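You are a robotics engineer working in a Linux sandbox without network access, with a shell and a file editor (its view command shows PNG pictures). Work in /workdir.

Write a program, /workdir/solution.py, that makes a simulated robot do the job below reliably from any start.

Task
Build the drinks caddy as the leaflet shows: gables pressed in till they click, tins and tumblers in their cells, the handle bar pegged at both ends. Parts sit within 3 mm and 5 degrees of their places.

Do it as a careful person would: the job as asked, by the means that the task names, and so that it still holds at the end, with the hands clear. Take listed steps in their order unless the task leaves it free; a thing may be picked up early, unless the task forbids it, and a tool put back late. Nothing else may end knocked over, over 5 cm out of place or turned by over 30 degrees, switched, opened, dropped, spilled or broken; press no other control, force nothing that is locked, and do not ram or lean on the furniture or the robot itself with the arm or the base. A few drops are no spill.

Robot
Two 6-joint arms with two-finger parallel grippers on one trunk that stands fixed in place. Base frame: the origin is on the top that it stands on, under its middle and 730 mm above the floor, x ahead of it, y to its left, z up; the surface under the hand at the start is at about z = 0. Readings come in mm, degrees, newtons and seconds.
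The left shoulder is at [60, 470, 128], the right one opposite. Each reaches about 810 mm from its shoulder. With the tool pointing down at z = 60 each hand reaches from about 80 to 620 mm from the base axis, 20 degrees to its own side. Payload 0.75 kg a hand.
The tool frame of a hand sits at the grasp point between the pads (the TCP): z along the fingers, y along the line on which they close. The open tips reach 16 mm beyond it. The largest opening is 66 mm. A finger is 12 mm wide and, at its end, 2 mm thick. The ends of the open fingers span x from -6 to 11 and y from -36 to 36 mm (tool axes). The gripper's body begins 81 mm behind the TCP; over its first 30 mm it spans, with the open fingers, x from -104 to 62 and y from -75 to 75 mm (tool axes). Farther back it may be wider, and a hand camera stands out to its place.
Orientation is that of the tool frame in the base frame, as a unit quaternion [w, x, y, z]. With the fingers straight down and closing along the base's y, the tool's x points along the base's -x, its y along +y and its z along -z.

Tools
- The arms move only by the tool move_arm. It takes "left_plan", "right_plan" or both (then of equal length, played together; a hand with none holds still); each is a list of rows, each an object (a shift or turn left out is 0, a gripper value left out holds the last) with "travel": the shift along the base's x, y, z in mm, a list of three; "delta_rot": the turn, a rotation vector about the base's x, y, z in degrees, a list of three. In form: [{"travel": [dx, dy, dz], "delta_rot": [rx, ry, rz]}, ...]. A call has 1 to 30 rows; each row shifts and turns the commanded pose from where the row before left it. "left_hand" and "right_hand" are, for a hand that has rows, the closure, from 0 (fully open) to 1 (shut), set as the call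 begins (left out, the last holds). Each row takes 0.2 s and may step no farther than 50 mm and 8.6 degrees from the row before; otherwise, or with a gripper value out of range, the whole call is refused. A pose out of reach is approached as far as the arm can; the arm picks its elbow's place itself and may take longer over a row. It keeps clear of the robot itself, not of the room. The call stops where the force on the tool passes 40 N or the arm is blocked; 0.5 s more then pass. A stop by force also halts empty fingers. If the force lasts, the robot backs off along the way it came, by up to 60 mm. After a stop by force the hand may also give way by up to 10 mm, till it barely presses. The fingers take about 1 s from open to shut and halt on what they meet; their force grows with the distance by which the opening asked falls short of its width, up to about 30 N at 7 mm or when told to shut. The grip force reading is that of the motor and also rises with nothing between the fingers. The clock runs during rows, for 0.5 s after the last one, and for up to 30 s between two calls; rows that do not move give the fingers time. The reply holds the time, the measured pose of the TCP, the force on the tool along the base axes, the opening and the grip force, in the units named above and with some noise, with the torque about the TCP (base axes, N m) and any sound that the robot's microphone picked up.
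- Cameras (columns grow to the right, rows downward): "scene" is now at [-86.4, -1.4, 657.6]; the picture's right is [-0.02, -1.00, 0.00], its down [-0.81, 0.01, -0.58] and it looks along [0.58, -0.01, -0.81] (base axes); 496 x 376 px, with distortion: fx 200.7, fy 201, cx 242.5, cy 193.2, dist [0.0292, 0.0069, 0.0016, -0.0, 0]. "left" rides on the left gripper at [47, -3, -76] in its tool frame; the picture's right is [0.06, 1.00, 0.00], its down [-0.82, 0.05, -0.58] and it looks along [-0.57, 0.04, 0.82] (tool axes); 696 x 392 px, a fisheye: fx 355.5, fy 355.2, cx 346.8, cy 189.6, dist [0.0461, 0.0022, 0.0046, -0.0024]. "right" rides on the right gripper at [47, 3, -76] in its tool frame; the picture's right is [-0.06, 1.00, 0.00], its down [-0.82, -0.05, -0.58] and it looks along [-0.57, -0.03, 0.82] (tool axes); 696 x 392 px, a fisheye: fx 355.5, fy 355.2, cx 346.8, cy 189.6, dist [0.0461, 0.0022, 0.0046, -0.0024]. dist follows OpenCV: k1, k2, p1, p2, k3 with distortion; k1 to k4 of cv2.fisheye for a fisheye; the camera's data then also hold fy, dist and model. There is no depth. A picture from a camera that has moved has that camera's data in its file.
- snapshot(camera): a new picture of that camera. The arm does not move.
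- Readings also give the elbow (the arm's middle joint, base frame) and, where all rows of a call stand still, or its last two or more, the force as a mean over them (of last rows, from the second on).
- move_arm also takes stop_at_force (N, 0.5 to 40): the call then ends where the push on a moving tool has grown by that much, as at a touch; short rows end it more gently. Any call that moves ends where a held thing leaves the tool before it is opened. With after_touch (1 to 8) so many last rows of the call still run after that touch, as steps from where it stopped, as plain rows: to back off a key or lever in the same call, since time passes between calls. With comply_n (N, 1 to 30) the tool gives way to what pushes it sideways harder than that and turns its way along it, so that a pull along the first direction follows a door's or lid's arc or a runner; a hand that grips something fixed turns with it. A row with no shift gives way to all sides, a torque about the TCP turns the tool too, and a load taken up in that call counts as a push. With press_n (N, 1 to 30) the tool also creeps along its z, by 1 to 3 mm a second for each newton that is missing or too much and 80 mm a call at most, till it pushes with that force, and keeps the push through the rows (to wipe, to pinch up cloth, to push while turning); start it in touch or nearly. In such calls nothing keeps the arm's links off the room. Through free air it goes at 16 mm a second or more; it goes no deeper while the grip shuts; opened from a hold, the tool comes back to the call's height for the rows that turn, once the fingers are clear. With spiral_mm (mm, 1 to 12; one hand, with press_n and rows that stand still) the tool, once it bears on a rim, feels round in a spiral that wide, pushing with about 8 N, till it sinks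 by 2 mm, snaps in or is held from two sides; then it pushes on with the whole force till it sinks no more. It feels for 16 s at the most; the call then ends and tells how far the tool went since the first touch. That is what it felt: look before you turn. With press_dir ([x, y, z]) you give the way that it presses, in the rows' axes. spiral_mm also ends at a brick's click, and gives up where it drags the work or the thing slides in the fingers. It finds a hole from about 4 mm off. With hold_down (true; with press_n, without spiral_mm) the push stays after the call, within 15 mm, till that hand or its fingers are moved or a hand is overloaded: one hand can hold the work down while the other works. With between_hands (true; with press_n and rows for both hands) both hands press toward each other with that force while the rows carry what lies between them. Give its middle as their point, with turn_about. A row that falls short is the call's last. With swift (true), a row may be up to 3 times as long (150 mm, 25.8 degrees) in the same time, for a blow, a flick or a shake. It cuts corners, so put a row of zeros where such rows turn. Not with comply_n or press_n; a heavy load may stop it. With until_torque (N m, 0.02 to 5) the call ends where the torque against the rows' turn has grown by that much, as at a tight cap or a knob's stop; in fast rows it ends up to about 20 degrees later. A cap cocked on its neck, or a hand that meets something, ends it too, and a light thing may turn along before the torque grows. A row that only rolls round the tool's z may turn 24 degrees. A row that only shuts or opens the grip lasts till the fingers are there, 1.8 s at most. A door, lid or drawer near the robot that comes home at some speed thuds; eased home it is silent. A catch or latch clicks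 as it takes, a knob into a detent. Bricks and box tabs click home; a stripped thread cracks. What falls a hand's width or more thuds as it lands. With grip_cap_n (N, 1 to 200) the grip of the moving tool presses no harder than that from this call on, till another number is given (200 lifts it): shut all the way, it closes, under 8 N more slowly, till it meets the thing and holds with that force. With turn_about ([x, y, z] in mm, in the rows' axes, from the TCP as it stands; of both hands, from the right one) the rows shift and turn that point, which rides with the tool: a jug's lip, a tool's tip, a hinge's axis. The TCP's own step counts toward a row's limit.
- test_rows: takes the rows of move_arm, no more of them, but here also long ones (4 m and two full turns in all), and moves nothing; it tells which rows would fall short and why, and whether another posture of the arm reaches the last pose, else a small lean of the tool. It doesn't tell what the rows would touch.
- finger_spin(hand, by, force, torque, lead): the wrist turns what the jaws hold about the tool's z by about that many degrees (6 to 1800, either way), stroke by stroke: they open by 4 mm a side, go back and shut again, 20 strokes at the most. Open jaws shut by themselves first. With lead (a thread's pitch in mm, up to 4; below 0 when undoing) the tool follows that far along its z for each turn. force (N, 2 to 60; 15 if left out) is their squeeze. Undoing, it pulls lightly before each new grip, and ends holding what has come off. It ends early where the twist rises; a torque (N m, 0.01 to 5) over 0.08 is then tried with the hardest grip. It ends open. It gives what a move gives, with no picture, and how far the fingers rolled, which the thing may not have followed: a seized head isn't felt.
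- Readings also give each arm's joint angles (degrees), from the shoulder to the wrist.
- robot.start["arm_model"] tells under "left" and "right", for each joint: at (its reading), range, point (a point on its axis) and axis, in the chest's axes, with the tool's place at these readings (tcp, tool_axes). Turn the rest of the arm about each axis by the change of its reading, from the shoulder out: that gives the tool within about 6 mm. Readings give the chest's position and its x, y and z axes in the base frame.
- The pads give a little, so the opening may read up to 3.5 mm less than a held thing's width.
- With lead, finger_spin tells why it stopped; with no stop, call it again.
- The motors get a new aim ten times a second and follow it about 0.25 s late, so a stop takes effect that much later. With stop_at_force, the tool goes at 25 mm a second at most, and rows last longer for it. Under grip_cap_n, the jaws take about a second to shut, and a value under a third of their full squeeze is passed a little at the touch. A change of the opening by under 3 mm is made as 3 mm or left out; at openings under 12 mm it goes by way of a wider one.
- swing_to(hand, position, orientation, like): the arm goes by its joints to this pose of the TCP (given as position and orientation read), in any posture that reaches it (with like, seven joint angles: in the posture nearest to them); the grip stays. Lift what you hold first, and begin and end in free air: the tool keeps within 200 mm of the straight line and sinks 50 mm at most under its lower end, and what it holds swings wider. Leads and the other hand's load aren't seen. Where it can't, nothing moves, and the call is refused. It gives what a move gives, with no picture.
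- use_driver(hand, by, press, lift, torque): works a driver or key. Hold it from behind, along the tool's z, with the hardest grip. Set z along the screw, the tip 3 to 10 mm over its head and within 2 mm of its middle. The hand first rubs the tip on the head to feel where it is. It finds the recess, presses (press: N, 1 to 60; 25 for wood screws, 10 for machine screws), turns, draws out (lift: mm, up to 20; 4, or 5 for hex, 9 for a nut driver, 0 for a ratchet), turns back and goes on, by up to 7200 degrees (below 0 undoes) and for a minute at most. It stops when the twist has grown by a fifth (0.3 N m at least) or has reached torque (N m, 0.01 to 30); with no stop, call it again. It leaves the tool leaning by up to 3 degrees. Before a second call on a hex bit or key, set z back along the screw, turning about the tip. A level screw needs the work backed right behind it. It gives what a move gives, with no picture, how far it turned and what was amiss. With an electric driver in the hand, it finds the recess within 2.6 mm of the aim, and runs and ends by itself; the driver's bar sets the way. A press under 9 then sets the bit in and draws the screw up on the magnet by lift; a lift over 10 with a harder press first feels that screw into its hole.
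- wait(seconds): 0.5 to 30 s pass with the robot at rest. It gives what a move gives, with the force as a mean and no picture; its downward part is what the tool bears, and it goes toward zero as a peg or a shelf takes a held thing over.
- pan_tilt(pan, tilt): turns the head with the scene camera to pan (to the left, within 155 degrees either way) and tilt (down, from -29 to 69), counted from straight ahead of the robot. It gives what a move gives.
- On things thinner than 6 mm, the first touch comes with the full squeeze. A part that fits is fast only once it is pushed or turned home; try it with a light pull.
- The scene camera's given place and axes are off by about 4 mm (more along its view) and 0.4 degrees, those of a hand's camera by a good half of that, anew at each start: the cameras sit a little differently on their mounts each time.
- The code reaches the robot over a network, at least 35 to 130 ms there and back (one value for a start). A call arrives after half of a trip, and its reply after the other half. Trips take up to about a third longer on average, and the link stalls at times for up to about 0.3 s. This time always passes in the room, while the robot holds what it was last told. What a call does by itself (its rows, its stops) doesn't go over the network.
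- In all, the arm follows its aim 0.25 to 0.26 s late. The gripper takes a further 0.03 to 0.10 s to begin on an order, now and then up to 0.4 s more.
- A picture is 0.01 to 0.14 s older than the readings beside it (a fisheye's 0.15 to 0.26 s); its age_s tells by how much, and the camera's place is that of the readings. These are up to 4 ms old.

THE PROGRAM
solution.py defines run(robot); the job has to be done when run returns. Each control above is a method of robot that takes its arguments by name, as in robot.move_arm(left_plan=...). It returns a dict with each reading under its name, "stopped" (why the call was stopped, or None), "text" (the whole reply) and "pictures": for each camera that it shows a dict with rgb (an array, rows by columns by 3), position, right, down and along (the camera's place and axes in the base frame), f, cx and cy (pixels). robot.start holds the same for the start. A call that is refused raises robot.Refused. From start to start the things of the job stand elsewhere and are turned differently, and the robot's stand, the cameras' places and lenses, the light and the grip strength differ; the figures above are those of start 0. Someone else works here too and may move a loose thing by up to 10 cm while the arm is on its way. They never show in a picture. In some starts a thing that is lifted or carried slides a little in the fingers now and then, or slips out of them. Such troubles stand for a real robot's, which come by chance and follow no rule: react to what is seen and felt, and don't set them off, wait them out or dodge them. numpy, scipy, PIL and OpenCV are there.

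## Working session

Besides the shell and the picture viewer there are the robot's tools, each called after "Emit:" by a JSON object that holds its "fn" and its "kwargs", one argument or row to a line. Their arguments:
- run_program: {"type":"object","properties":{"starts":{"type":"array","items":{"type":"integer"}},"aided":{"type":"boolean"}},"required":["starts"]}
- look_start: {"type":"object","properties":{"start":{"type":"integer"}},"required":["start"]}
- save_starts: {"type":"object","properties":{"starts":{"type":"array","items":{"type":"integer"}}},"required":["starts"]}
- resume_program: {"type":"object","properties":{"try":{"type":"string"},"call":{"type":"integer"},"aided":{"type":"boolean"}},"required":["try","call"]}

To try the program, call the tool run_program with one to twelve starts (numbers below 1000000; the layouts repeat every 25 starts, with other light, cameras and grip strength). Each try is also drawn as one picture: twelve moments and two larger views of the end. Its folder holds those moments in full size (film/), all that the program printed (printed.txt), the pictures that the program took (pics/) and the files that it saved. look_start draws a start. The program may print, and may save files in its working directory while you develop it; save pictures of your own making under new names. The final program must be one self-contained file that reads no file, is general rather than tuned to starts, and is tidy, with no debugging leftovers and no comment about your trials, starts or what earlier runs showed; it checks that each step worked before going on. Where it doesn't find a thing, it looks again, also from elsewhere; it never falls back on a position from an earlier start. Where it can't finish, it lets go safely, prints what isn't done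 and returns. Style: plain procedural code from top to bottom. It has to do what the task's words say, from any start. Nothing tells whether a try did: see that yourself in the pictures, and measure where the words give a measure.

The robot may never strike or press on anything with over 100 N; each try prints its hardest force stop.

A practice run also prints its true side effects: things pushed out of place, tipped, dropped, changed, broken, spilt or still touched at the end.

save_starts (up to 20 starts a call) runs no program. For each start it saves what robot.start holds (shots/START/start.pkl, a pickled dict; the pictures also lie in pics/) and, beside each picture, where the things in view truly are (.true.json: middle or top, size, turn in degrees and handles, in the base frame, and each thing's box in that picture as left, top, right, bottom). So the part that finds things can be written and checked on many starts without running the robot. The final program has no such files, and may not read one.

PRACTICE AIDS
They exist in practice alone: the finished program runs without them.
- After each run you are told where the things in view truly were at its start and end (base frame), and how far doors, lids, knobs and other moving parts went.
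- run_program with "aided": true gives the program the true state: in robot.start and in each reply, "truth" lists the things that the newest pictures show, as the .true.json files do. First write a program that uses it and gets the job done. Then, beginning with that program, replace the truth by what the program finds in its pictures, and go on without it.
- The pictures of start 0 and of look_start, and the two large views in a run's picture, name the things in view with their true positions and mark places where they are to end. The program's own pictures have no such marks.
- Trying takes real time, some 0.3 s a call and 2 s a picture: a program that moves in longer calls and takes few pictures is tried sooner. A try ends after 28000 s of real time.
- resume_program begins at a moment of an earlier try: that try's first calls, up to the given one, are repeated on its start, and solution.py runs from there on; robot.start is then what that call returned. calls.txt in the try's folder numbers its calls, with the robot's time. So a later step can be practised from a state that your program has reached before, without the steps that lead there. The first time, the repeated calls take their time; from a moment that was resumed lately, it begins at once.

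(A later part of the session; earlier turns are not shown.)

```bash
cd /workdir && cat src/c_vision.py src/d_motion.py
```

```text
# ---------------------------------------------------------------- pictures

def project(view, points):
    """Pixels of points in the base frame."""
    x, y, z = np.moveaxis((points - view.T[:3, 3]) @ view.T[:3, :3], -1, 0)
    k = view.dist
    if view.fisheye:
        r = np.hypot(x, y) + 1e-9
        t = np.arctan2(r, z)
        scale = t * np.polyval([k[3], k[2], k[1], k[0], 1], t * t) / r
        a, b = x * scale, y * scale
    else:
        x, y = (x / np.maximum(z, 1)).clip(-2, 2), (y / np.maximum(z, 1)).clip(-2, 2)
        rr = x * x + y * y
        scale = np.polyval([k[4], k[1], k[0], 1], rr)
        a = x * scale + 2 * k[2] * x * y + k[3] * (rr + 2 * x * x)
        b = y * scale + 2 * k[3] * x * y + k[2] * (rr + 2 * y * y)
    return np.stack([a, b], -1) * view.focus + view.centre


def rays_through(view, pixels):
    K = np.array([[view.focus[0], 0, view.centre[0]], [0, view.focus[1], view.centre[1]], [0, 0, 1]])
    undistort = cv2.fisheye.undistortPoints if view.fisheye else cv2.undistortPoints
    flat = undistort(np.asarray(pixels, float).reshape(-1, 1, 2), K, view.dist)[:, 0]
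    return unit(np.c_[flat, np.ones(len(flat))]) @ view.T[:3, :3].T


def given_pose(picture):
    u, _, v = np.linalg.svd(np.array([picture["right"], picture["down"], picture["along"]]).T)
    return pose(picture["position"], u @ v)


def new_view(camera, picture, T, screens):
    """A picture with its camera's pose and the parts of the robot that screen things in it."""
    return Record(camera=camera, T=T, screens=screens, rgb=picture["rgb"].astype(np.float32),
                  focus=np.array([picture["f"], picture["fy"]]), centre=np.array([picture["cx"], picture["cy"]]),
                  dist=np.array(picture["dist"], float), fisheye=picture["model"] == "fisheye")


def in_picture(view, pixels, border=0):
    return ((pixels > border) & (pixels < np.array(view.rgb.shape[1::-1]) - 1 - border)).all(-1)


def sample(image, pixels):
    flat = pixels.reshape(len(pixels), -1, 2).astype(np.float32)
    values = cv2.remap(image, flat, None, cv2.INTER_LINEAR, borderMode=cv2.BORDER_REPLICATE)
    return values.reshape(pixels.shape[:-1] + image.shape[2:])


def hue_of(rgb):
    """Red and blue against green, which shade leaves about the same."""
    logs = np.log(rgb + 6)
    return logs[..., ::2] - logs[..., 1:2]


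HUES = {"table": (-0.23, -0.07), "wood": (0.13, -0.44), "brown": (0.34, -0.56), "red": (0.9, -0.2),
        "blue": (-0.5, 0.36), "orange": (0.6, -0.95), "yellow": (0.06, -1.3), "purple": (0.5, 0.66)}


def likeness(rgb, colour):
    """From 0 to 1: how well pixels agree with a material."""
    if colour == "black":
        return 1 / (1 + (rgb[..., 1] / 50) ** 4)
    if colour == "steel":
        tolerance = 0.06 + 0.16 / (1 + (rgb[..., 1:2] / 60) ** 8)
        spread = (((hue_of(rgb) - (-0.02, 0.03)) / tolerance) ** 2).sum(-1)
        return 1 / (1 + (spread / 4) ** 2) / (1 + (rgb[..., 1] / 95) ** 6)
    usual = np.array(HUES[colour])
    size, way = norm(usual), unit(usual)
    miss = hue_of(rgb) - usual
    along = miss @ way
    spread = (along / np.where(along > 0, 0.4 * size, 0.24 * size)) ** 2
    spread += (miss @ [-way[1], way[0]] / (0.04 + 0.07 * size)) ** 2
    return 1 / (1 + (spread / 4) ** 2)


def table_gains(view, bodies):
    """The gains that give the bare table its usual hue; None where too little of it shows."""
    height, width = view.rgb.shape[:2]
    pixels = np.stack(np.meshgrid(np.arange(6, width, 12), np.arange(6, height, 12)), -1).reshape(-1, 2)
    rays = rays_through(view, pixels)
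    ground = view.T[:3, 3] - rays * view.T[2, 3] / np.minimum(rays[:, 2:], -1e-3)
    rgb = sample(cv2.blur(view.rgb, (5, 5)), pixels)
    bare = (ground[:, 0] > 60) & (ground[:, 0] < 500) & (np.abs(ground[:, 1]) < 420)
    bare &= (cast(bodies + view.screens, view.T[:3, 3], rays)[1] < 0) & (rgb[:, 1] > 55) & (rgb[:, 1] < 230)
    bare &= np.linalg.norm(hue_of(rgb) - HUES["table"], axis=1) < 0.22
    if bare.sum() < 40:
        return None
    red, blue = np.exp(1.06 * (HUES["table"] - np.median(hue_of(rgb[bare]), axis=0)))
    return np.array([red, 1, blue], np.float32) * 120 / np.median(rgb[bare, 1])


# ---------------------------------------------------------------- fitting shapes to edges

def freedom(spread, bodies=(), views=(), frame=None):
    """A way in which some bodies and cameras may be off together: three shifts and three turns in a frame."""
    frame = (list(bodies) + list(views))[0].T if frame is None else frame
    return Record(spread=np.array(spread, float), bodies=list(bodies), views=list(views), frame=frame.copy())


def among(thing, things):
    return any(thing is other for other in things)


def visible_marks(view, body, scene):
    """The body's edge marks that should show in a picture, and what should lie on their two sides."""
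    shape, R, eye = body.shape, body.T[:3, :3], view.T[:3, 3]
    points = apply(body.T, shape.marks)
    distance = np.linalg.norm(points - eye, axis=1)
    sight = (points - eye) / distance[:, None]
    one, two = shape.one @ R.T, shape.two @ R.T
    front_one, front_two = (one * sight).sum(1) < 0, (two * sight).sum(1) < 0
    across = np.cross(sight, shape.along @ R.T)
    pixels = project(view, points)
    keep = np.where((one * two).sum(1) > 0.9, front_one != front_two, front_one | front_two)
    keep &= in_picture(view, pixels, 4) & (np.linalg.norm(across, axis=1) > 0.25) & (sight @ view.T[:3, 2] > 0.3)
    keep = np.flatnonzero(keep)
    keep = keep[np.unique(pixels[keep] // 3, axis=0, return_index=True)[1]]
    if len(keep) < 3:
        return None
    points, distance, sight, across = points[keep], distance[keep], sight[keep], unit(across[keep])
    across *= np.sign((across * (one + two)[keep]).sum(1))[:, None]
    aside = across * 1.2 / view.focus[0]
    reach, met, normals = cast(scene, eye, unit(np.vstack([sight - aside, sight + aside])))
    reach, met, normals = reach.reshape(2, -1), met.reshape(2, -1), normals.reshape(2, -1, 3)
    colours = np.array([other.shape.colour for other in scene] + ["table"])[met]
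    flush = (colours[0] == colours[1]) & ((normals[0] * normals[1]).sum(1) > 0.95) & (np.abs(reach[0] - reach[1]) < 4)
    keep = (met[0] == [other is body for other in scene].index(True)) & ~flush & (colours[1] != "dark")
    keep &= (reach.min(0) > distance - 3 - 0.03 * distance)
    if keep.sum() < 3:
        return None
    return Record(view=view, body=body, points=points[keep], across=across[keep] * distance[keep, None] / view.focus[0],
                  along=np.cross(sight, across)[keep] * distance[keep, None] / view.focus[0],
                  same=(colours[0] == colours[1])[keep], lit=(normals[0, :, 2] - normals[1, :, 2])[keep])


def find_edges(marks, reach):
    """Adds to each mark the three likeliest edges on a line across it: offsets in pixels, and weights."""
    view, colour = marks.view, marks.body.shape.colour
    pixels = project(view, marks.points)
    tangent = unit(project(view, marks.points + marks.along) - pixels)
    marks.normal = tangent[:, ::-1] * [1, -1]
    marks.normal *= np.sign((marks.normal * (project(view, marks.points + marks.across) - pixels)).sum(1))[:, None]
    offsets = np.arange(-reach - 3, reach + 3.1, 0.5)
    lines = pixels[:, None] + marks.normal[:, None] * offsets[:, None]
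    rgb = np.mean([sample(view.rgb, lines + k * tangent[:, None]) for k in (-1.2, 0, 1.2)], axis=0)
    slope = np.linalg.norm(ndimage.gaussian_filter1d(rgb, 1.3, axis=1, order=1), axis=2)
    before, here, after = slope[:, 4:-6], slope[:, 5:-5], slope[:, 6:-4]
    inner, outer = rgb[:, 1:-9], rgb[:, 9:-1]
    contrast = here / (12 + (inner + outer).mean(2) / 2)
    weights = ((here > before) & (here >= after)) * contrast ** 2 / (contrast ** 2 + 0.04 ** 2)
    brighter = np.tanh(5 * np.log((inner.sum(2) + 20) / (outer.sum(2) + 20)))
    shading = 0.5 + 0.5 * brighter * np.tanh(3 * marks.lit + 0.6)[:, None]
    own = likeness(rgb, colour)
    weights *= (0.03 + own[:, 1:-9]) * np.where(marks.same[:, None], shading, 1 - 0.9 * own[:, 9:-1])
    weights *= in_picture(view, lines[:, 5:-5], 2)
    best = np.argsort(-weights, axis=1)[:, :3]
    fine = offsets[5:-5] + (0.25 * (before - after) / np.minimum(before - 2 * here + after, -1e-6)).clip(-0.3, 0.3)
    marks.offsets, marks.weights = np.take_along_axis(fine, best, 1), np.take_along_axis(weights, best, 1)
    return marks


def edge_slopes(marks, freedoms):
    """How many pixels each mark moves across its edge for each usual error of the freedoms."""
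    pixels = project(marks.view, marks.points)
    pull = np.stack([((project(marks.view, marks.points + 0.1 * axis) - pixels) * marks.normal).sum(1) * 10
                     for axis in np.eye(3)], 1)
    blocks = []
    for free in freedoms:
        R, sign = free.frame[:3, :3], among(marks.body, free.bodies) - among(marks.view, free.views)
        lever = np.radians(np.cross(marks.points - free.frame[:3, 3], pull))
        blocks.append(sign * np.hstack([pull @ R, lever @ R]) * free.spread)
    return np.hstack(blocks)


def best_step(slopes, offsets, weights, so_far, reach):
    """The errors that lay most marks on edges, and the information on them."""
    def shares(x, blur):
        miss = offsets - (x @ slopes.T)[..., None]
        return weights * np.exp(-0.5 * (miss / blur) ** 2)

    def merit(x, blur):
        return 0.3 * np.log(0.1 + shares(x, blur).sum(-1)).sum(-1) - 0.5 * ((x + so_far) ** 2).sum(-1)

    def climb(x, blurs):
        for blur in blurs:
            share = shares(x, blur)
            share /= 0.1 + share.sum(1, keepdims=True)
            scale = 0.3 / blur ** 2
            information = scale * (slopes.T * share.sum(1)) @ slopes + np.eye(len(x))
            x = np.linalg.solve(information, scale * slopes.T @ (share * offsets).sum(1) - so_far)
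        return x, information

    blurs = list(np.geomspace(max(reach / 4, 1), 0.6, 7)) + [0.6] * 2
    starts = [np.zeros(len(so_far))]
    if reach > 5:
        ways = np.linalg.svd(slopes, full_matrices=False)
        spans = np.minimum(1.3, 0.45 * reach * math.sqrt(len(slopes)) / (ways.S[:4] + 1e-9))
        tries = np.random.default_rng(0).normal(size=(400, len(spans))) * spans @ ways.Vh[:4]
        starts += list(tries[np.argsort(-merit(tries, blurs[0]))[:8]])
    return max((climb(x, blurs) for x in starts), key=lambda found: merit(found[0], 0.8))


def fit(views, bodies, scene, freedoms, reaches=(12, 4, 3)):
    """Moves bodies and cameras, within the freedoms, till the edges agree with the pictures."""
    so_far, information, found = np.zeros(6 * len(freedoms)), np.eye(6 * len(freedoms)), []
    for reach in reaches:
        found = [visible_marks(view, body, scene + view.screens) for view in views for body in bodies]
        found = [find_edges(marks, reach) for marks in found if marks]
        if not found:
            break
        slopes = [edge_slopes(marks, freedoms) for marks in found]
        step, information = best_step(np.vstack(slopes), np.vstack([marks.offsets for marks in found]),
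                                      np.vstack([marks.weights for marks in found]), so_far, reach)
        so_far += step
        for marks, slope in zip(found, slopes):
            marks.hits = ((np.abs(marks.offsets - (slope @ step)[:, None]) < 1.1) & (marks.weights > 0.15)).any(1)
        for free, errors in zip(freedoms, step.reshape(-1, 6)):
            change = free.frame @ twist(errors * free.spread) @ inverse(free.frame)
            for thing in free.bodies + free.views + [part for view in free.views for part in view.screens]:
                thing.T = change @ thing.T
            free.frame = change @ free.frame
    doubts = np.sqrt(np.diag(np.linalg.inv(information))).reshape(-1, 6) * [free.spread for free in freedoms]
    return Record(marks=found, information=information, errors=so_far.reshape(-1, 6), doubts=doubts)


def support(result, body):
    """The share of a body's expected edges that the pictures showed."""
    hits = [marks.hits for marks in result.marks if marks.body is body]
    return sum(hit.sum() for hit in hits) / (sum(len(hit) for hit in hits) + 5)


# ---------------------------------------------------------------- searching by colour

def screened(view, bodies, step=4):
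    """The pixels in which those bodies or the robot show."""
    height, width = view.rgb.shape[:2]
    pixels = np.stack(np.meshgrid(np.arange(0, width, step), np.arange(0, height, step)), -1) + (step - 1) / 2
    met = cast(bodies + view.screens, view.T[:3, 3], rays_through(view, pixels))[1].reshape(pixels.shape[:2])
    return np.kron(met >= 0, np.ones((step, step), bool))[:height, :width]


def colour_map(view, colour, hidden):
    """Per pixel: above zero for the colour, below for any other, and zero where nothing can be told."""
    image = (likeness(cv2.GaussianBlur(view.rgb, (0, 0), 0.7), colour) - 0.4).astype(np.float32)
    image[hidden] = image[[0, -1]] = image[:, [0, -1]] = 0
    return image


def agreement(view, image, marks, poses, width):
    """For each pose: how well marks have their colour on the inside and, on the outline, not on the outside."""
    points, along, one, two = (np.einsum("nij,mj->nmi", poses[:, :3, :3], part) for part in marks)
    points = points + poses[:, None, :3, 3]
    sight = points - view.T[:3, 3]
    across = np.cross(sight, along)
    across = unit(across * np.sign((across * (one + two)).sum(-1, keepdims=True)))
    outline = (one * sight).sum(-1) * (two * sight).sum(-1) < 0
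    inner = sample(image, project(view, points - np.where(outline[..., None], across * width, (one + two) * 1.5)))
    outer = sample(image, project(view, points + across * width))
    return inner.mean(1) - 0.7 * (outer * outline).sum(1) / (outline.sum(1) + 2)


def hunt(views, parts, low, high, known=(), resting=True, count=1):
    """Poses, best first and with their merits, at which a group of parts would explain the pictures.

    The parts are bodies posed in the group's frame; low and high bound the space that is searched.
    A resting group stands on the table; any other may lie anyhow."""
    random = np.random.default_rng(1)
    hidden = [screened(view, list(known)) for view in views]
    layers = []
    for colour in dict.fromkeys(part.shape.colour for part in parts):
        marks = np.hstack([[apply(part.T, part.shape.marks)]
                           + [way @ part.T[:3, :3].T for way in (part.shape.along, part.shape.one, part.shape.two)]
                           for part in parts if part.shape.colour == colour])
        layers.append((marks[:, random.permutation(marks.shape[1])[:130]],
                       [colour_map(view, colour, mask) for view, mask in zip(views, hidden)]))
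    marks, images = layers[0]
    size = norm(np.ptp(marks[0], axis=0))
    spots = random.uniform(low, high, (300, 200, 3))
    votes = np.array([sample(image, project(view, spots)) for view, image in zip(views, images)])
    seeds = spots[(votes.min(0) > -0.1) & (votes.sum(0) > 0.15 * min(2, len(views)))]
    if not len(seeds):
        return []

    def merits(poses, blur):
        total = 0
        for layer_marks, layer_images in layers:
            for view, image in zip(views, layer_images):
                grain = norm(poses[0, :3, 3] - view.T[:3, 3]) / view.focus[0]
                soft = cv2.GaussianBlur(image, (0, 0), max(0.3, blur / grain))
                total = total + agreement(view, soft, layer_marks, poses, max(2.5, grain, blur))
        return total / len(layers) / len(views)

    free = np.array([1, 1, 0, 0, 0, 1] if resting else [1] * 6)
    poses = np.tile(np.eye(4), (1200, 1, 1))
    poses[:, :3, :3] = Rotation.from_rotvec(random.uniform(-math.pi, math.pi, (1200, 3)) * free[3:]).as_matrix()
    anchors = np.einsum("nij,nj->ni", poses[:, :3, :3], random.choice(marks[0], 1200))
    poses[:, :3, 3] = (random.choice(seeds, 1200) - anchors) * free[:3]
    scores = merits(poses, size / 30)
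    for stride, kept in zip(np.geomspace(0.1, 0.008, 9), (60, 50, 40, 30, 24, 18, 14, 12, 12)):
        poses = poses[apart(poses, scores, size * (stride if count == 1 else 0.3))[:kept]].repeat(16, 0)
        steps = random.normal(size=(len(poses), 6)) * free * stride * (np.arange(len(poses)) % 16 > 0)[:, None]
        poses[:, :3, :3] = Rotation.from_rotvec(steps[:, 3:] * 2.5).as_matrix() @ poses[:, :3, :3]
        poses[:, :3, 3] += steps[:, :3] * size
        scores = merits(poses, size * stride / 3)
    return [(poses[i], scores[i]) for i in apart(poses, scores, size / 3)[:count]]


def apart(poses, scores, distance):
    """The numbers of the best poses, leaving out those near a better one."""
    left, chosen = np.argsort(-scores), []
    while len(left) and len(chosen) < 60:
        chosen.append(left[0])
        left = left[np.linalg.norm(poses[left, :3, 3] - poses[left[0], :3, 3], axis=1) > distance]
    return chosen


# ---------------------------------------------------------------- moving
#
# Each joint rests somewhere in a band round its command: it trails by its friction and hangs by its
# share of the weight. The commands lead by that much, and a Kalman filter learns the amounts:
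# sag (6), friction (6) and the error of the book-kept command (6).

SAG = np.array([0.0, 0.65, 0.15, 0.0, 0.3, 0.0])
FRICTION = np.array([0.22, 0.95, 0.6, 0.2, 0.28, 0.2])
LAG_SPREAD = np.r_[0.03, 0.3, 0.2, 0.05, 0.15, 0.03, 0.06, 0.25, 0.15, 0.06, 0.08, 0.06, 1.5, 1.5, 2, 0.1, 0.1, 0.1]
FULL_OPENING = 66.0


def new_arm(hand, reading):
    q = read_joints(hand, reading)
    start = forward(hand, q)
    level = start[:3, :3] @ turn(turn_vector(start[:3, :3].T @ DOWN).clip(-1, 1))
    return Record(hand=hand, q=q, command=pose(start[:3, 3] + 4 * UP, level), side=np.zeros(6),
                  lag=np.r_[SAG, FRICTION, np.zeros(6)], lag_cov=np.diag(LAG_SPREAD ** 2),
                  base=np.eye(4), offsets=np.zeros(6), mount=np.eye(4),
                  camera=inverse(start) @ given_pose(reading["pictures"][hand]),
                  opening=reading[hand + "_grip_width"], force=np.zeros(3), holds=None, grip=None)


def tool(arm, q=None):
    """Where the tool truly is, or would be at other joint readings."""
    return arm.base @ forward(arm.hand, (arm.q if q is None else q) + arm.offsets)


def postures(arm, poses):
    """The joint readings for true poses."""
    return solve_joints(arm.hand, inverse(arm.base) @ poses) - arm.offsets


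def joints_for(arm, T, spare=0.0):
    """The joint readings for a pose; None unless it lies within reach with that many degrees to spare."""
    q = postures(arm, T)
    return q if spare_of(q) > spare else None


def arm_bodies(arm):
    joints = chain(arm.hand, arm.q)[1]
    links = [link_body(joints[0] * [1, 1, 0], joints[0], 75), link_body(joints[0], joints[2], 50),
             link_body(joints[2], joints[3], 50)]
    return gripper_bodies(tool(arm), arm.opening) + links


def carry(arm):
    if arm.holds:
        arm.holds.T = tool(arm) @ inverse(arm.grip)


def take_reading(job, reading):
    for arm in job.arms.values():
        arm.q = read_joints(arm.hand, reading)
        arm.opening = reading[arm.hand + "_grip_width"]
        arm.force = np.array(reading[arm.hand + "_force"])
        carry(arm)
    return reading


def weight_share(q):
    """How the weight's lever on each joint compares with that at a middling reach."""
    lever = 0.55 * math.sin(math.radians(q[1] + 11)) + 0.45 * math.sin(math.radians(q[1] + q[2]))
    return np.array([1, max(lever, 0.3) / 0.75, 1, 1, 1, 1])


def command_for(arm, q, side):
    """The command under which the joints come to rest at q, when they get there from that side."""
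    lead = (side * arm.lag[6:12] - arm.lag[:6]) * weight_share(q)
    return moved(forward(arm.hand, q + lead), -arm.lag[12:])


def learn_lag(arm, sliding, noise):
    """Updates the lag model from the joints that were sliding when the arm came to rest."""
    aimed = solve_joints(arm.hand, moved(arm.command, arm.lag[12:]))
    if spare_of(aimed) < -5:
        return
    share = weight_share(arm.q)
    arm.lag_cov += np.diag((0.12 * LAG_SPREAD) ** 2)
    H = np.hstack([np.diag(share), -np.diag(share * arm.side), np.linalg.inv(jacobian(arm.hand, arm.q))])
    miss = wrap(arm.q - aimed) - H[:, :12] @ arm.lag[:12]
    spread = np.where(sliding, noise * np.array([1, 1.5, 1.5, 1, 1, 1]), 3 * FRICTION)
    gain = arm.lag_cov @ H.T @ np.linalg.inv(H @ arm.lag_cov @ H.T + np.diag(spread ** 2))
    arm.lag = arm.lag + gain @ miss
    arm.lag[6:12] = arm.lag[6:12].clip(0.3 * FRICTION, 2.5 * FRICTION)
    arm.lag_cov = arm.lag_cov - gain @ H @ arm.lag_cov


def send(job, arm, commands, still=0, **options):
    """Plays a list of commanded poses; returns the last reading."""
    rows, last = [], arm.command
    for command in commands:
        step = gap(last, command)
        count = int(max(norm(step[:3]) / 49, norm(step[3:]) / 8.5)) + 1
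        rows += [step / count] * count
        last = command
    rows += [np.zeros(6)] * still
    for batch in np.array_split(rows, math.ceil(len(rows) / 30)):
        plan = [{"travel": row[:3].tolist(), "delta_rot": row[3:].tolist()} for row in batch]
        reading = take_reading(job, job.robot.move_arm(**{arm.hand + "_plan": plan}, **options))
        for row in batch:
            arm.command = moved(arm.command, row)
        if reading["stopped"] or "press_n" in options:
            lose_command(arm)
            break
    return reading


def lose_command(arm):
    """After a stop, the command lies about where the tool is."""
    arm.command = forward(arm.hand, arm.q)
    arm.lag[12:] = 0
    arm.lag_cov[12:, :] = arm.lag_cov[:, 12:] = 0
    arm.lag_cov[12:, 12:] = np.diag([6, 6, 8, 1, 1, 1.0]) ** 2


def eased(size):
    """The shares of a way at which rows end, easing in and out; at full speed it would take size rows."""
    count = math.ceil(size) + (2 if size > 1 else 0)
    speeds = np.minimum(1, np.minimum(np.arange(1, count + 1) / 2, np.arange(count, 0, -1) ** 2 / 6))
    return np.cumsum(speeds) / speeds.sum()


def line(arm, A, B, pace):
    """Joint angles, a row apart, on the straight way from A to B."""
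    step = gap(A, B)
    size = max(norm(step[:3]) / pace, norm(step[3:]) / min(7.5, pace / 3), 0.1)
    path = [joints_for(arm, moved(A, step * share)) for share in eased(size)]
    if any(q is None for q in path):
        raise Trouble(f"a pose is out of the {arm.hand} arm's reach")
    return path


def sweep(hand, a, b, pace):
    """Joint angles, a row apart, on the even way from one posture to another."""
    spots = np.array([forward(hand, a + (b - a) * share)[:3, 3] for share in np.linspace(0, 1, 5)])
    length = np.linalg.norm(np.diff(spots, axis=0), axis=1).sum()
    turned = max(np.abs(b - a).max(), norm(gap(forward(hand, a), forward(hand, b))[3:]))
    return [a + (b - a) * share for share in eased(max(length / pace, turned / 7.5, 0.1))]


def follow(job, arm, path, still=1, free=True, **options):
    """Leads the arm through joint angles. With free, it touches nothing and the lag is learnt."""
    commands, before, start = [], arm.q, arm.q
    for q in path:
        change = q - before
        sliding = np.abs(change) > 0.025
        arm.side = np.where(sliding, np.sign(change), arm.side)
        commands.append(command_for(arm, q, arm.side))
        before = q
    reading = send(job, arm, commands, still, **options)
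    if free and still and not reading["stopped"]:
        learn_lag(arm, sliding & (np.abs(arm.q - start) > 0.08), 0.05 + 0.03 * min(3, np.abs(change).max()))
    return reading


def go(job, arm, target, pace=30, **options):
    return follow(job, arm, line(arm, tool(arm), target, pace), **options)


def settle(job, arm, target, within=0.5, tries=4):
    """Goes to a pose in free air and corrects till the tool is there."""
    for _ in range(tries):
        miss = gap(tool(arm), target)
        if norm(miss[:3]) < within and norm(miss[3:]) < within * 0.7:
            return True
        if go(job, arm, target, pace=20, still=2)["stopped"]:
            return False
    return norm(gap(tool(arm), target)[:3]) < 2 * within


def closure(arm, width):
    return {arm.hand + "_hand": min(1.0, max(0.0, 1 - width / FULL_OPENING))}


def set_opening(job, arm, width, **options):
    return send(job, arm, [], 1, **closure(arm, width), **options)


# ---------------------------------------------------------------- keeping clear

POST = make_shape("dark", [round_piece((60, 0), (60, 30), sides=8), box(-130, 40, -40, 40, 30, 560)], 0)
PALM_POINTS = np.vstack([PALM.marks[PALM.marks[:, 2] > -150],
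                         list(itertools.product((-18, 0, 18), range(-64, 65, 16), [-68]))])
LINK_SPOTS = np.linspace(0, 1, 7)[:, None]
WALL_WAYS = np.array([[1, 0], [0, 1], [0, -1]])
CELL, CORNER = 10.0, np.array([-250.0, -900.0])


def hand_points(opening, held=None, grip=None):
    """Points on a hand, and on what it holds, in the tool's frame."""
    points = [apply(finger.T, finger.shape.marks) for finger in gripper_bodies(np.eye(4), opening)[:2]] + [PALM_POINTS]
    if held:
        points.append(apply(inverse(grip), held.shape.marks[::3]))
    return np.vstack(points)


def obstacles(job, arm, but=()):
    return ([body for body in job.bodies if body.T is not None and body is not arm.holds and not among(body, but)]
            + arm_bodies(job.arms[OTHER[arm.hand]]) + [new_body("post", np.eye(4), POST)])


def room_for(job, points, radii, bodies, enough):
    """The least distance, up to enough, from some balls to the table, walls, strange things and those bodies."""
    cells = ((points[:, :2] - CORNER) / CELL).round().astype(int).clip(0, np.array(job.heights.shape) - 1)
    room = min(enough, (points[:, 2] - radii - job.heights[cells[:, 0], cells[:, 1]]).min(),
               ((job.walls - points[:, :2] @ WALL_WAYS.T).min(1) - radii).min())
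    for body in bodies:
        corners = apply(body.T, body.shape.corners)
        slack = (radii + enough)[:, None]
        near = np.flatnonzero(((points > corners.min(0) - slack) & (points < corners.max(0) + slack)).all(1))
        if len(near):
            wary = 12 if body.shape.colour == "dark" else 0
            depth = depth_in(body.shape, apply(inverse(body.T), points[near]))
            room = min(room, (depth - radii[near]).min() - wary)
    return room


def clearance(job, arm, path, points, bodies, enough=30.0):
    """The least room that an arm has on a path, with those points in its tool's frame."""
    balls, radii = [], []
    for q in path:
        T, joints, _ = chain(arm.hand, q + arm.offsets)
        bend = joints[0] + rz(q[0]) @ ry(q[1]) @ (ELBOW[2] * UP)
        limbs = np.vstack([joints[2] + LINK_SPOTS * (joints[3] - joints[2]), apply(T, [0, 0, -160]), bend])
        balls += [apply(T, points), limbs]
        radii += [np.zeros(len(points)), np.r_[np.full(len(limbs) - 1, 42.0), 25]]
    balls, radii = apply(arm.base, np.vstack(balls)), np.concatenate(radii)
    gripper = balls[radii == 0] - SHOULDER[arm.hand]
    own_base = np.maximum(np.hypot(gripper[:, 0], gripper[:, 1]) - 80, gripper[:, 2] - 50).min()
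    return min(own_base, room_for(job, balls, radii, bodies, enough))


def raised(arm, q, level):
    """The posture with the tool lifted to a level, and drawn in if it has to be."""
    T = tool(arm, q)
    inward = unit((SHOULDER[arm.hand] - T[:3, 3]) * [1, 1, 0])
    for pull in range(0, 200, 25):
        lifted = joints_for(arm, shifted(T, max(0, level - T[2, 3]) * UP + pull * inward), 3)
        if lifted is not None and np.abs(lifted - q).max() < 90:
            return lifted
    return q


def route(job, arm, goal, margin):
    """Joint angles, a row apart, on a free way to a posture."""
    hand, start, bodies = arm.hand, arm.q, obstacles(job, arm)
    points = hand_points(arm.opening, arm.holds, arm.grip)
    at_ends = [min(margin, clearance(job, arm, [q], points, bodies)) for q in (start, goal)]
    levels = (0, 150, 190, 230, 270, 310, 360)
    random = np.random.default_rng(2)
    plans = [[raised(arm, start, level), raised(arm, goal, level)] for level in levels]
    for _ in range(40):
        middle = ((start + goal) / 2 + random.normal(size=6) * [20, 15, 15, 10, 10, 30]).clip(JOINT_LOW + 8, JOINT_HIGH - 8)
        plans.append([raised(arm, q, random.choice(levels[1:])) for q in (start, middle, goal)])
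    for plan in plans:
        stops = [start] + plan + [goal]
        legs = [(a, b) for a, b in zip(stops, stops[1:]) if np.abs(b - a).max() > 0.01] or [(start, goal)]
        path = np.array([q for a, b in legs for q in sweep(hand, a, b, 18)])
        spots = np.array([forward(hand, q)[:3, 3] for q in path])
        leaving, arriving = (np.linalg.norm(spots - spots[end], axis=1) < 70 for end in (0, -1))
        stretches = ((~leaving & ~arriving, margin), (leaving & ~arriving, at_ends[0] - 1),
                     (arriving & ~leaving, at_ends[1] - 1), (leaving & arriving, min(at_ends) - 1))
        if all(clearance(job, arm, path[part], points, bodies, margin) >= need for part, need in stretches if part.any()):
            return [q for a, b in legs for q in sweep(hand, a, b, 34 if arm.holds else 44)]
    raise Trouble(f"the {hand} arm finds no free way")


def travel(job, arm, target, **options):
    """Takes the tool to a pose by a free way."""
    goal = joints_for(arm, target)
    if goal is None:
        raise Trouble(f"a pose is out of the {arm.hand} arm's reach")
    if follow(job, arm, route(job, arm, goal, job.margin), **options)["stopped"]:
        raise Trouble(f"the {arm.hand} arm was stopped on its way")


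def park(job, arm):
    """Takes an arm out of the way, and out of the head camera's view of the work."""
    side = np.sign(SHOULDER[arm.hand][1])
    home = pose([290, side * 420, 330], rz(-side * 10) @ ry(-15) @ DOWN)
    if norm(gap(tool(arm), home)[:3]) > 30:
        travel(job, arm, home)
```

```bash
cd /workdir && cat src/e_looking.py src/f_finding.py src/k_job.py
```

```text
# ---------------------------------------------------------------- looking

def placed_bodies(job):
    return [body for body in job.bodies if body.T is not None]


def group_of(job, base):
    """A body with all that stands on or in it."""
    return [base] + [body for body in job.bodies if body.base is base]


def camera_pose(arm, q=None):
    return tool(arm, q) @ arm.camera @ arm.mount


def look(job, camera):
    """Takes a picture, balanced so that the table has its usual colour."""
    picture = job.robot.snapshot(camera=camera)["pictures"][camera]
    screens = []
    if camera == "scene":
        T = job.head_error @ given_pose(picture)
    else:
        arm = job.arms[camera]
        arm.q = solve_joints(camera, given_pose(picture) @ inverse(arm.camera))
        T = camera_pose(arm)
        carry(arm)
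    for arm in job.arms.values():
        parts = arm_bodies(arm)
        screens += parts[:2] if arm.hand == camera else parts
    view = new_view(camera, picture, T, screens)
    gains = table_gains(view, placed_bodies(job))
    if gains is not None:
        job.gains[camera].append(gains)
    if job.gains[camera]:
        view.rgb *= np.median(job.gains[camera][-9:], axis=0)
    return view


def viewpoint(arm, target, azimuth, dip, distance):
    """The tool's pose from which its camera sees a point between the open fingers."""
    R = rz(azimuth) @ ry(dip - 65) @ DOWN
    eye = target - distance * R @ ry(-25) @ UP
    return pose(eye - R @ arm.camera[:3, 3], R)


def viewpoints(job, arm, target, dips, distances, azimuths=range(0, 360, 20)):
    """The viewpoints that an arm reaches."""
    found = []
    for azimuth, dip, distance in itertools.product(azimuths, dips, distances):
        T = viewpoint(arm, target, azimuth, dip, distance)
        q = joints_for(arm, T, 8)
        if q is not None:
            found.append(Record(T=T, q=q, azimuth=azimuth, dip=dip, distance=distance))
    return found


def first_free(job, arm, choices, cost):
    """The cheapest of some viewpoints at which the arm has room."""
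    points, bodies = hand_points(FULL_OPENING), obstacles(job, arm)
    for choice in sorted(choices, key=cost):
        if clearance(job, arm, [choice.q], points, bodies) >= job.margin:
            return choice
    return None


def look_from(job, arm, T):
    travel(job, arm, T, **closure(arm, FULL_OPENING))
    return look(job, arm.hand)


def effort(arm, q):
    return np.abs(q - arm.q).max()


# ---------------------------------------------------------------- calibrating
#
# The motors read each joint with a constant error, and each arm's base and camera sit a little off
# their given places. All this follows from pictures of the caddy's floor and of the fingertips, taken
# in very different postures.

CALIBRATION_SPREAD = np.array([[1.2, 0.6, 0.6, 2.5, 2, 2.5], [3, 3, 2, 0.3, 0.3, 0.01], [1.5, 1.5, 1.5, 0.2, 0.2, 0.2]])


def new_sight(arm, q, T, error, result, slack):
    """A measured camera pose with what turns a miss against it into standard deviations."""
    cov = np.linalg.inv(result.information) * np.outer(error.spread, error.spread) + np.diag(slack) ** 2
    return Record(hand=arm.hand, q=q, T=T, whiten=np.linalg.inv(np.linalg.cholesky(cov)))


def sight_fingertips(arm, view):
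    """Measures the hand camera's pose against its fingertips; None if they do not show well."""
    tips = finger_bodies(tool(arm), arm.opening, FINGERTIPS)
    bare = Record(**dict(vars(view), screens=[]))
    error = freedom([3, 3, 3, 0.6, 0.6, 0.6], views=[bare], frame=tool(arm))
    result = fit([bare], tips, tips, [error], (20, 5, 3))
    if min(support(result, tip) for tip in tips) < 0.3:
        return None
    return new_sight(arm, None, inverse(tool(arm)) @ bare.T, error, result, [0.4, 0.25, 0.4, 0.15, 0.15, 0.15])


def sight_floor(job, arm, view, rough):
    """Measures the hand camera's pose against the floor; None if the floor does not show well."""
    floor = job.floor
    if rough:
        reach = np.array([170, 170, 0])
        found = hunt([view], [new_body("floor", pose(12 * UP))], floor.T[:3, 3] - reach, floor.T[:3, 3] + reach)
        if not found:
            return None
        seen = min((found[0][0] @ pose(12 * UP, rz(half)) for half in (0, 180)), key=lambda T: norm(gap(T, floor.T)[3:]))
        if norm(gap(seen, floor.T)[3:]) < 12:
            view.T = floor.T @ inverse(seen) @ view.T
            for screen in view.screens:
                screen.T = floor.T @ inverse(seen) @ screen.T
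    error = freedom([8, 8, 8, 3, 3, 3], views=[view], frame=floor.T)
    result = fit([view], [floor], placed_bodies(job), [error], (20, 8, 3, 3))
    if support(result, floor) < 0.55:
        return None
    return new_sight(arm, arm.q, inverse(floor.T) @ view.T, error, result, [0.2, 0.2, 0.2, 0.05, 0.05, 0.05])


def solve_calibration(job, sights):
    start = job.floor.T

    def residuals(x):
        for arm, (offsets, base, mount) in zip(job.arms.values(), x[:36].reshape(2, 3, 6) * CALIBRATION_SPREAD):
            shoulder = pose(SHOULDER[arm.hand])
            arm.offsets, arm.base, arm.mount = offsets, shoulder @ twist(base) @ inverse(shoulder), twist(mount)
        job.floor.T = start @ pose([10 * x[36], 10 * x[37], 0], rz(3 * x[38]))
        rows = [x]
        for sight in sights:
            arm = job.arms[sight.hand]
            seen = arm.camera @ arm.mount if sight.q is None else inverse(job.floor.T) @ camera_pose(arm, sight.q)
            rows.append(sight.whiten @ gap(np.eye(4), seen @ inverse(sight.T)))
        return np.concatenate(rows)

    job.calibration = least_squares(residuals, np.r_[job.calibration[:36], 0, 0, 0], loss="soft_l1", f_scale=3,
                                    ftol=1e-4, max_nfev=12).x
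    residuals(job.calibration)


def calibrate(job):
    sights = []
    for arm in job.arms.values():
        choices = viewpoints(job, arm, job.floor.T[:3, 3], (35, 50, 65, 80), (240, 300, 360))
        visited, taken = [], 0
        while taken < 7 and len(visited) < 12:
            def cost(choice):
                if not visited:
                    return effort(arm, choice.q) + 3 * abs(choice.dip - 60)
                novelty = min(norm((choice.q - q) * [2, 1, 1, 1, 1, 0.5]) for q in visited)
                return 0.25 * effort(arm, choice.q) - novelty
            choice = first_free(job, arm, choices, cost)
            if choice is None:
                break
            visited.append(choice.q)
            travel(job, arm, choice.T, still=2)
            view = look(job, arm.hand)
            tips = sight_fingertips(arm, view) if taken < 2 else None
            sight = sight_floor(job, arm, view, rough=taken < 3)
            if sight:
                sights += [sight, tips] if tips else [sight]
                taken += 1
                solve_calibration(job, sights)
        if taken < 4:
            raise Trouble(f"the {arm.hand} camera does not see the caddy's floor")
        park(job, arm)


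# ---------------------------------------------------------------- finding things

SEARCHED = (([60, -560], [680, 760]), ([60, -280], [680, 760]))


def map_room(job, views):
    """Finds the table's far edges, and how high any strange things on it may be."""
    ground = np.stack(np.meshgrid(*map(np.arange, job.heights.shape), [0], indexing="ij"), -1)[:, :, 0] * CELL
    ground[..., :2] += CORNER
    column = ground[:, :, None] + np.arange(0, 330, 15)[:, None] * UP
    bare, odd = np.zeros((2,) + column.shape[:3], bool)
    for view in views:
        hidden = ndimage.binary_dilation(screened(view, placed_bodies(job)), iterations=5)
        table = likeness(cv2.GaussianBlur(view.rgb, (0, 0), 1), "table") > 0.35
        pixels = project(view, column)
        shown = in_picture(view, pixels, 2) & ((column - view.T[:3, 3]) @ view.T[:3, 2] > 150)
        bare |= shown & (sample(np.float32(table), pixels) > 0.5)
        odd |= shown & (sample(np.float32(~table & ~hidden), pixels) > 0.5)
    top = ground[ndimage.binary_opening(bare[..., 0], iterations=2)]
    job.walls = np.sort(top[:, :2] @ WALL_WAYS.T, axis=0)[-12]
    strange = ndimage.binary_opening(odd[..., 0] & ~bare[..., 0], iterations=2)
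    inside = (ground[..., 0] > 0) & (ground[..., :2] @ WALL_WAYS.T < job.walls - 20).all(-1)
    heights = np.minimum(15 * np.cumprod(~bare, axis=2).sum(2), 50 + 1.5 * CELL * ndimage.distance_transform_edt(strange))
    job.heights = ndimage.grey_dilation(heights * (strange & inside), size=3)


def rest_pose(body):
    return pose(-body.shape.low[2] * UP)


def put_group(job, body, T):
    """Sets a body to a pose; what it carries goes with it."""
    for part in group_of(job, body)[1:]:
        part.T = T @ (part.seat if part.T is None else inverse(body.T) @ part.T)
    body.T = T


def candidates(job, body, views, low, high, count=1):
    """Poses and merits at which a loose thing, standing as it should, may be."""
    group = group_of(job, body)
    parts = [new_body(part.kind, rest_pose(body) @ (np.eye(4) if part is body else part.seat), TELLING.get(part.kind))
             for part in sorted(group, key=lambda part: part.shape.colour == "wood")]
    heights = apply(parts[0].T, parts[0].shape.corners)[:, 2]
    known = [other for other in placed_bodies(job) if not among(other, group)]
    found = hunt(views, parts, [*low[:2], heights.min()], [*high[:2], heights.max()], known, count=count)
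    return [(T @ rest_pose(body), merit) for T, merit in found]


def mirrors_table(view, T):
    """Whether the side of a tumbler at that pose has the table's colour, as polished steel has."""
    side = T[:3, 3] + 20 * unit((view.T[:3, 3] - T[:3, 3]) * [1, 1, 0]) + np.arange(0, 50, 8)[:, None] * UP
    return likeness(sample(view.rgb, project(view, side)), "table").mean() > 0.5


def find_in_scene(job, body, view, low, high):
    """Looks for a loose thing in the head camera's picture; tells whether it was found."""
    for T, merit in candidates(job, body, [view], low, high, count=8 if body.kind == "tumbler" else 1):
        if merit > (0.19 if body.shape.colour == "wood" else 0.37) and (body.kind != "tumbler" or mirrors_table(view, T)):
            put_group(job, body, T)
            return True
    return False


def scene_view(job, pan, tilt=58):
    take_reading(job, job.robot.pan_tilt(pan=pan, tilt=tilt))
    take_reading(job, job.robot.wait(seconds=0.5))
    return look(job, "scene")


def survey(job):
    """Finds all but the pegs with the head camera, and maps the room."""
    for arm in job.arms.values():
        park(job, arm)
    views = [scene_view(job, pan) for pan in (40, -40, 0)][::-1]
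    for body in job.bodies:
        if body.base is None and body.kind != "peg":
            any(find_in_scene(job, body, view, *SEARCHED[body.kind in LIDS]) for view in views)
    map_room(job, views)


# ---------------------------------------------------------------- the job

def new_job(robot):
    job = Record(robot=robot, arms={hand: new_arm(hand, robot.start) for hand in HANDS}, bodies=[], margin=30.0,
                 gains={camera: [] for camera in HANDS + ("scene",)}, head_error=np.eye(4),
                 calibration=np.zeros(39), seats=dict(SEATS), heights=np.zeros((110, 180)), walls=np.array([700.0, 570, 900]))

    def add(kind, base=None, seat=None):
        job.bodies.append(Record(kind=kind, shape=SHAPES[kind], T=None, base=base, seat=seat, done=False))
        return job.bodies[-1]

    job.floor = add("floor")
    job.racks = [add("plate rack"), add("rail rack")]
    for kind, y in zip(("divider", "divider", "gable", "gable"), PLATE_SLOTS):
        add(kind, job.racks[0], pose([0, y, 21]))
    for kind, y in zip(("middle rail", "side rail", "side rail"), RAIL_SLOTS):
        add(kind, job.racks[1], pose([0, y, 10]))
    for kind in ("bar", "orange tin", "lemon tin", "berry tin", "tumbler", "tumbler", "tumbler", "peg", "peg"):
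        add(kind)
    return job
```

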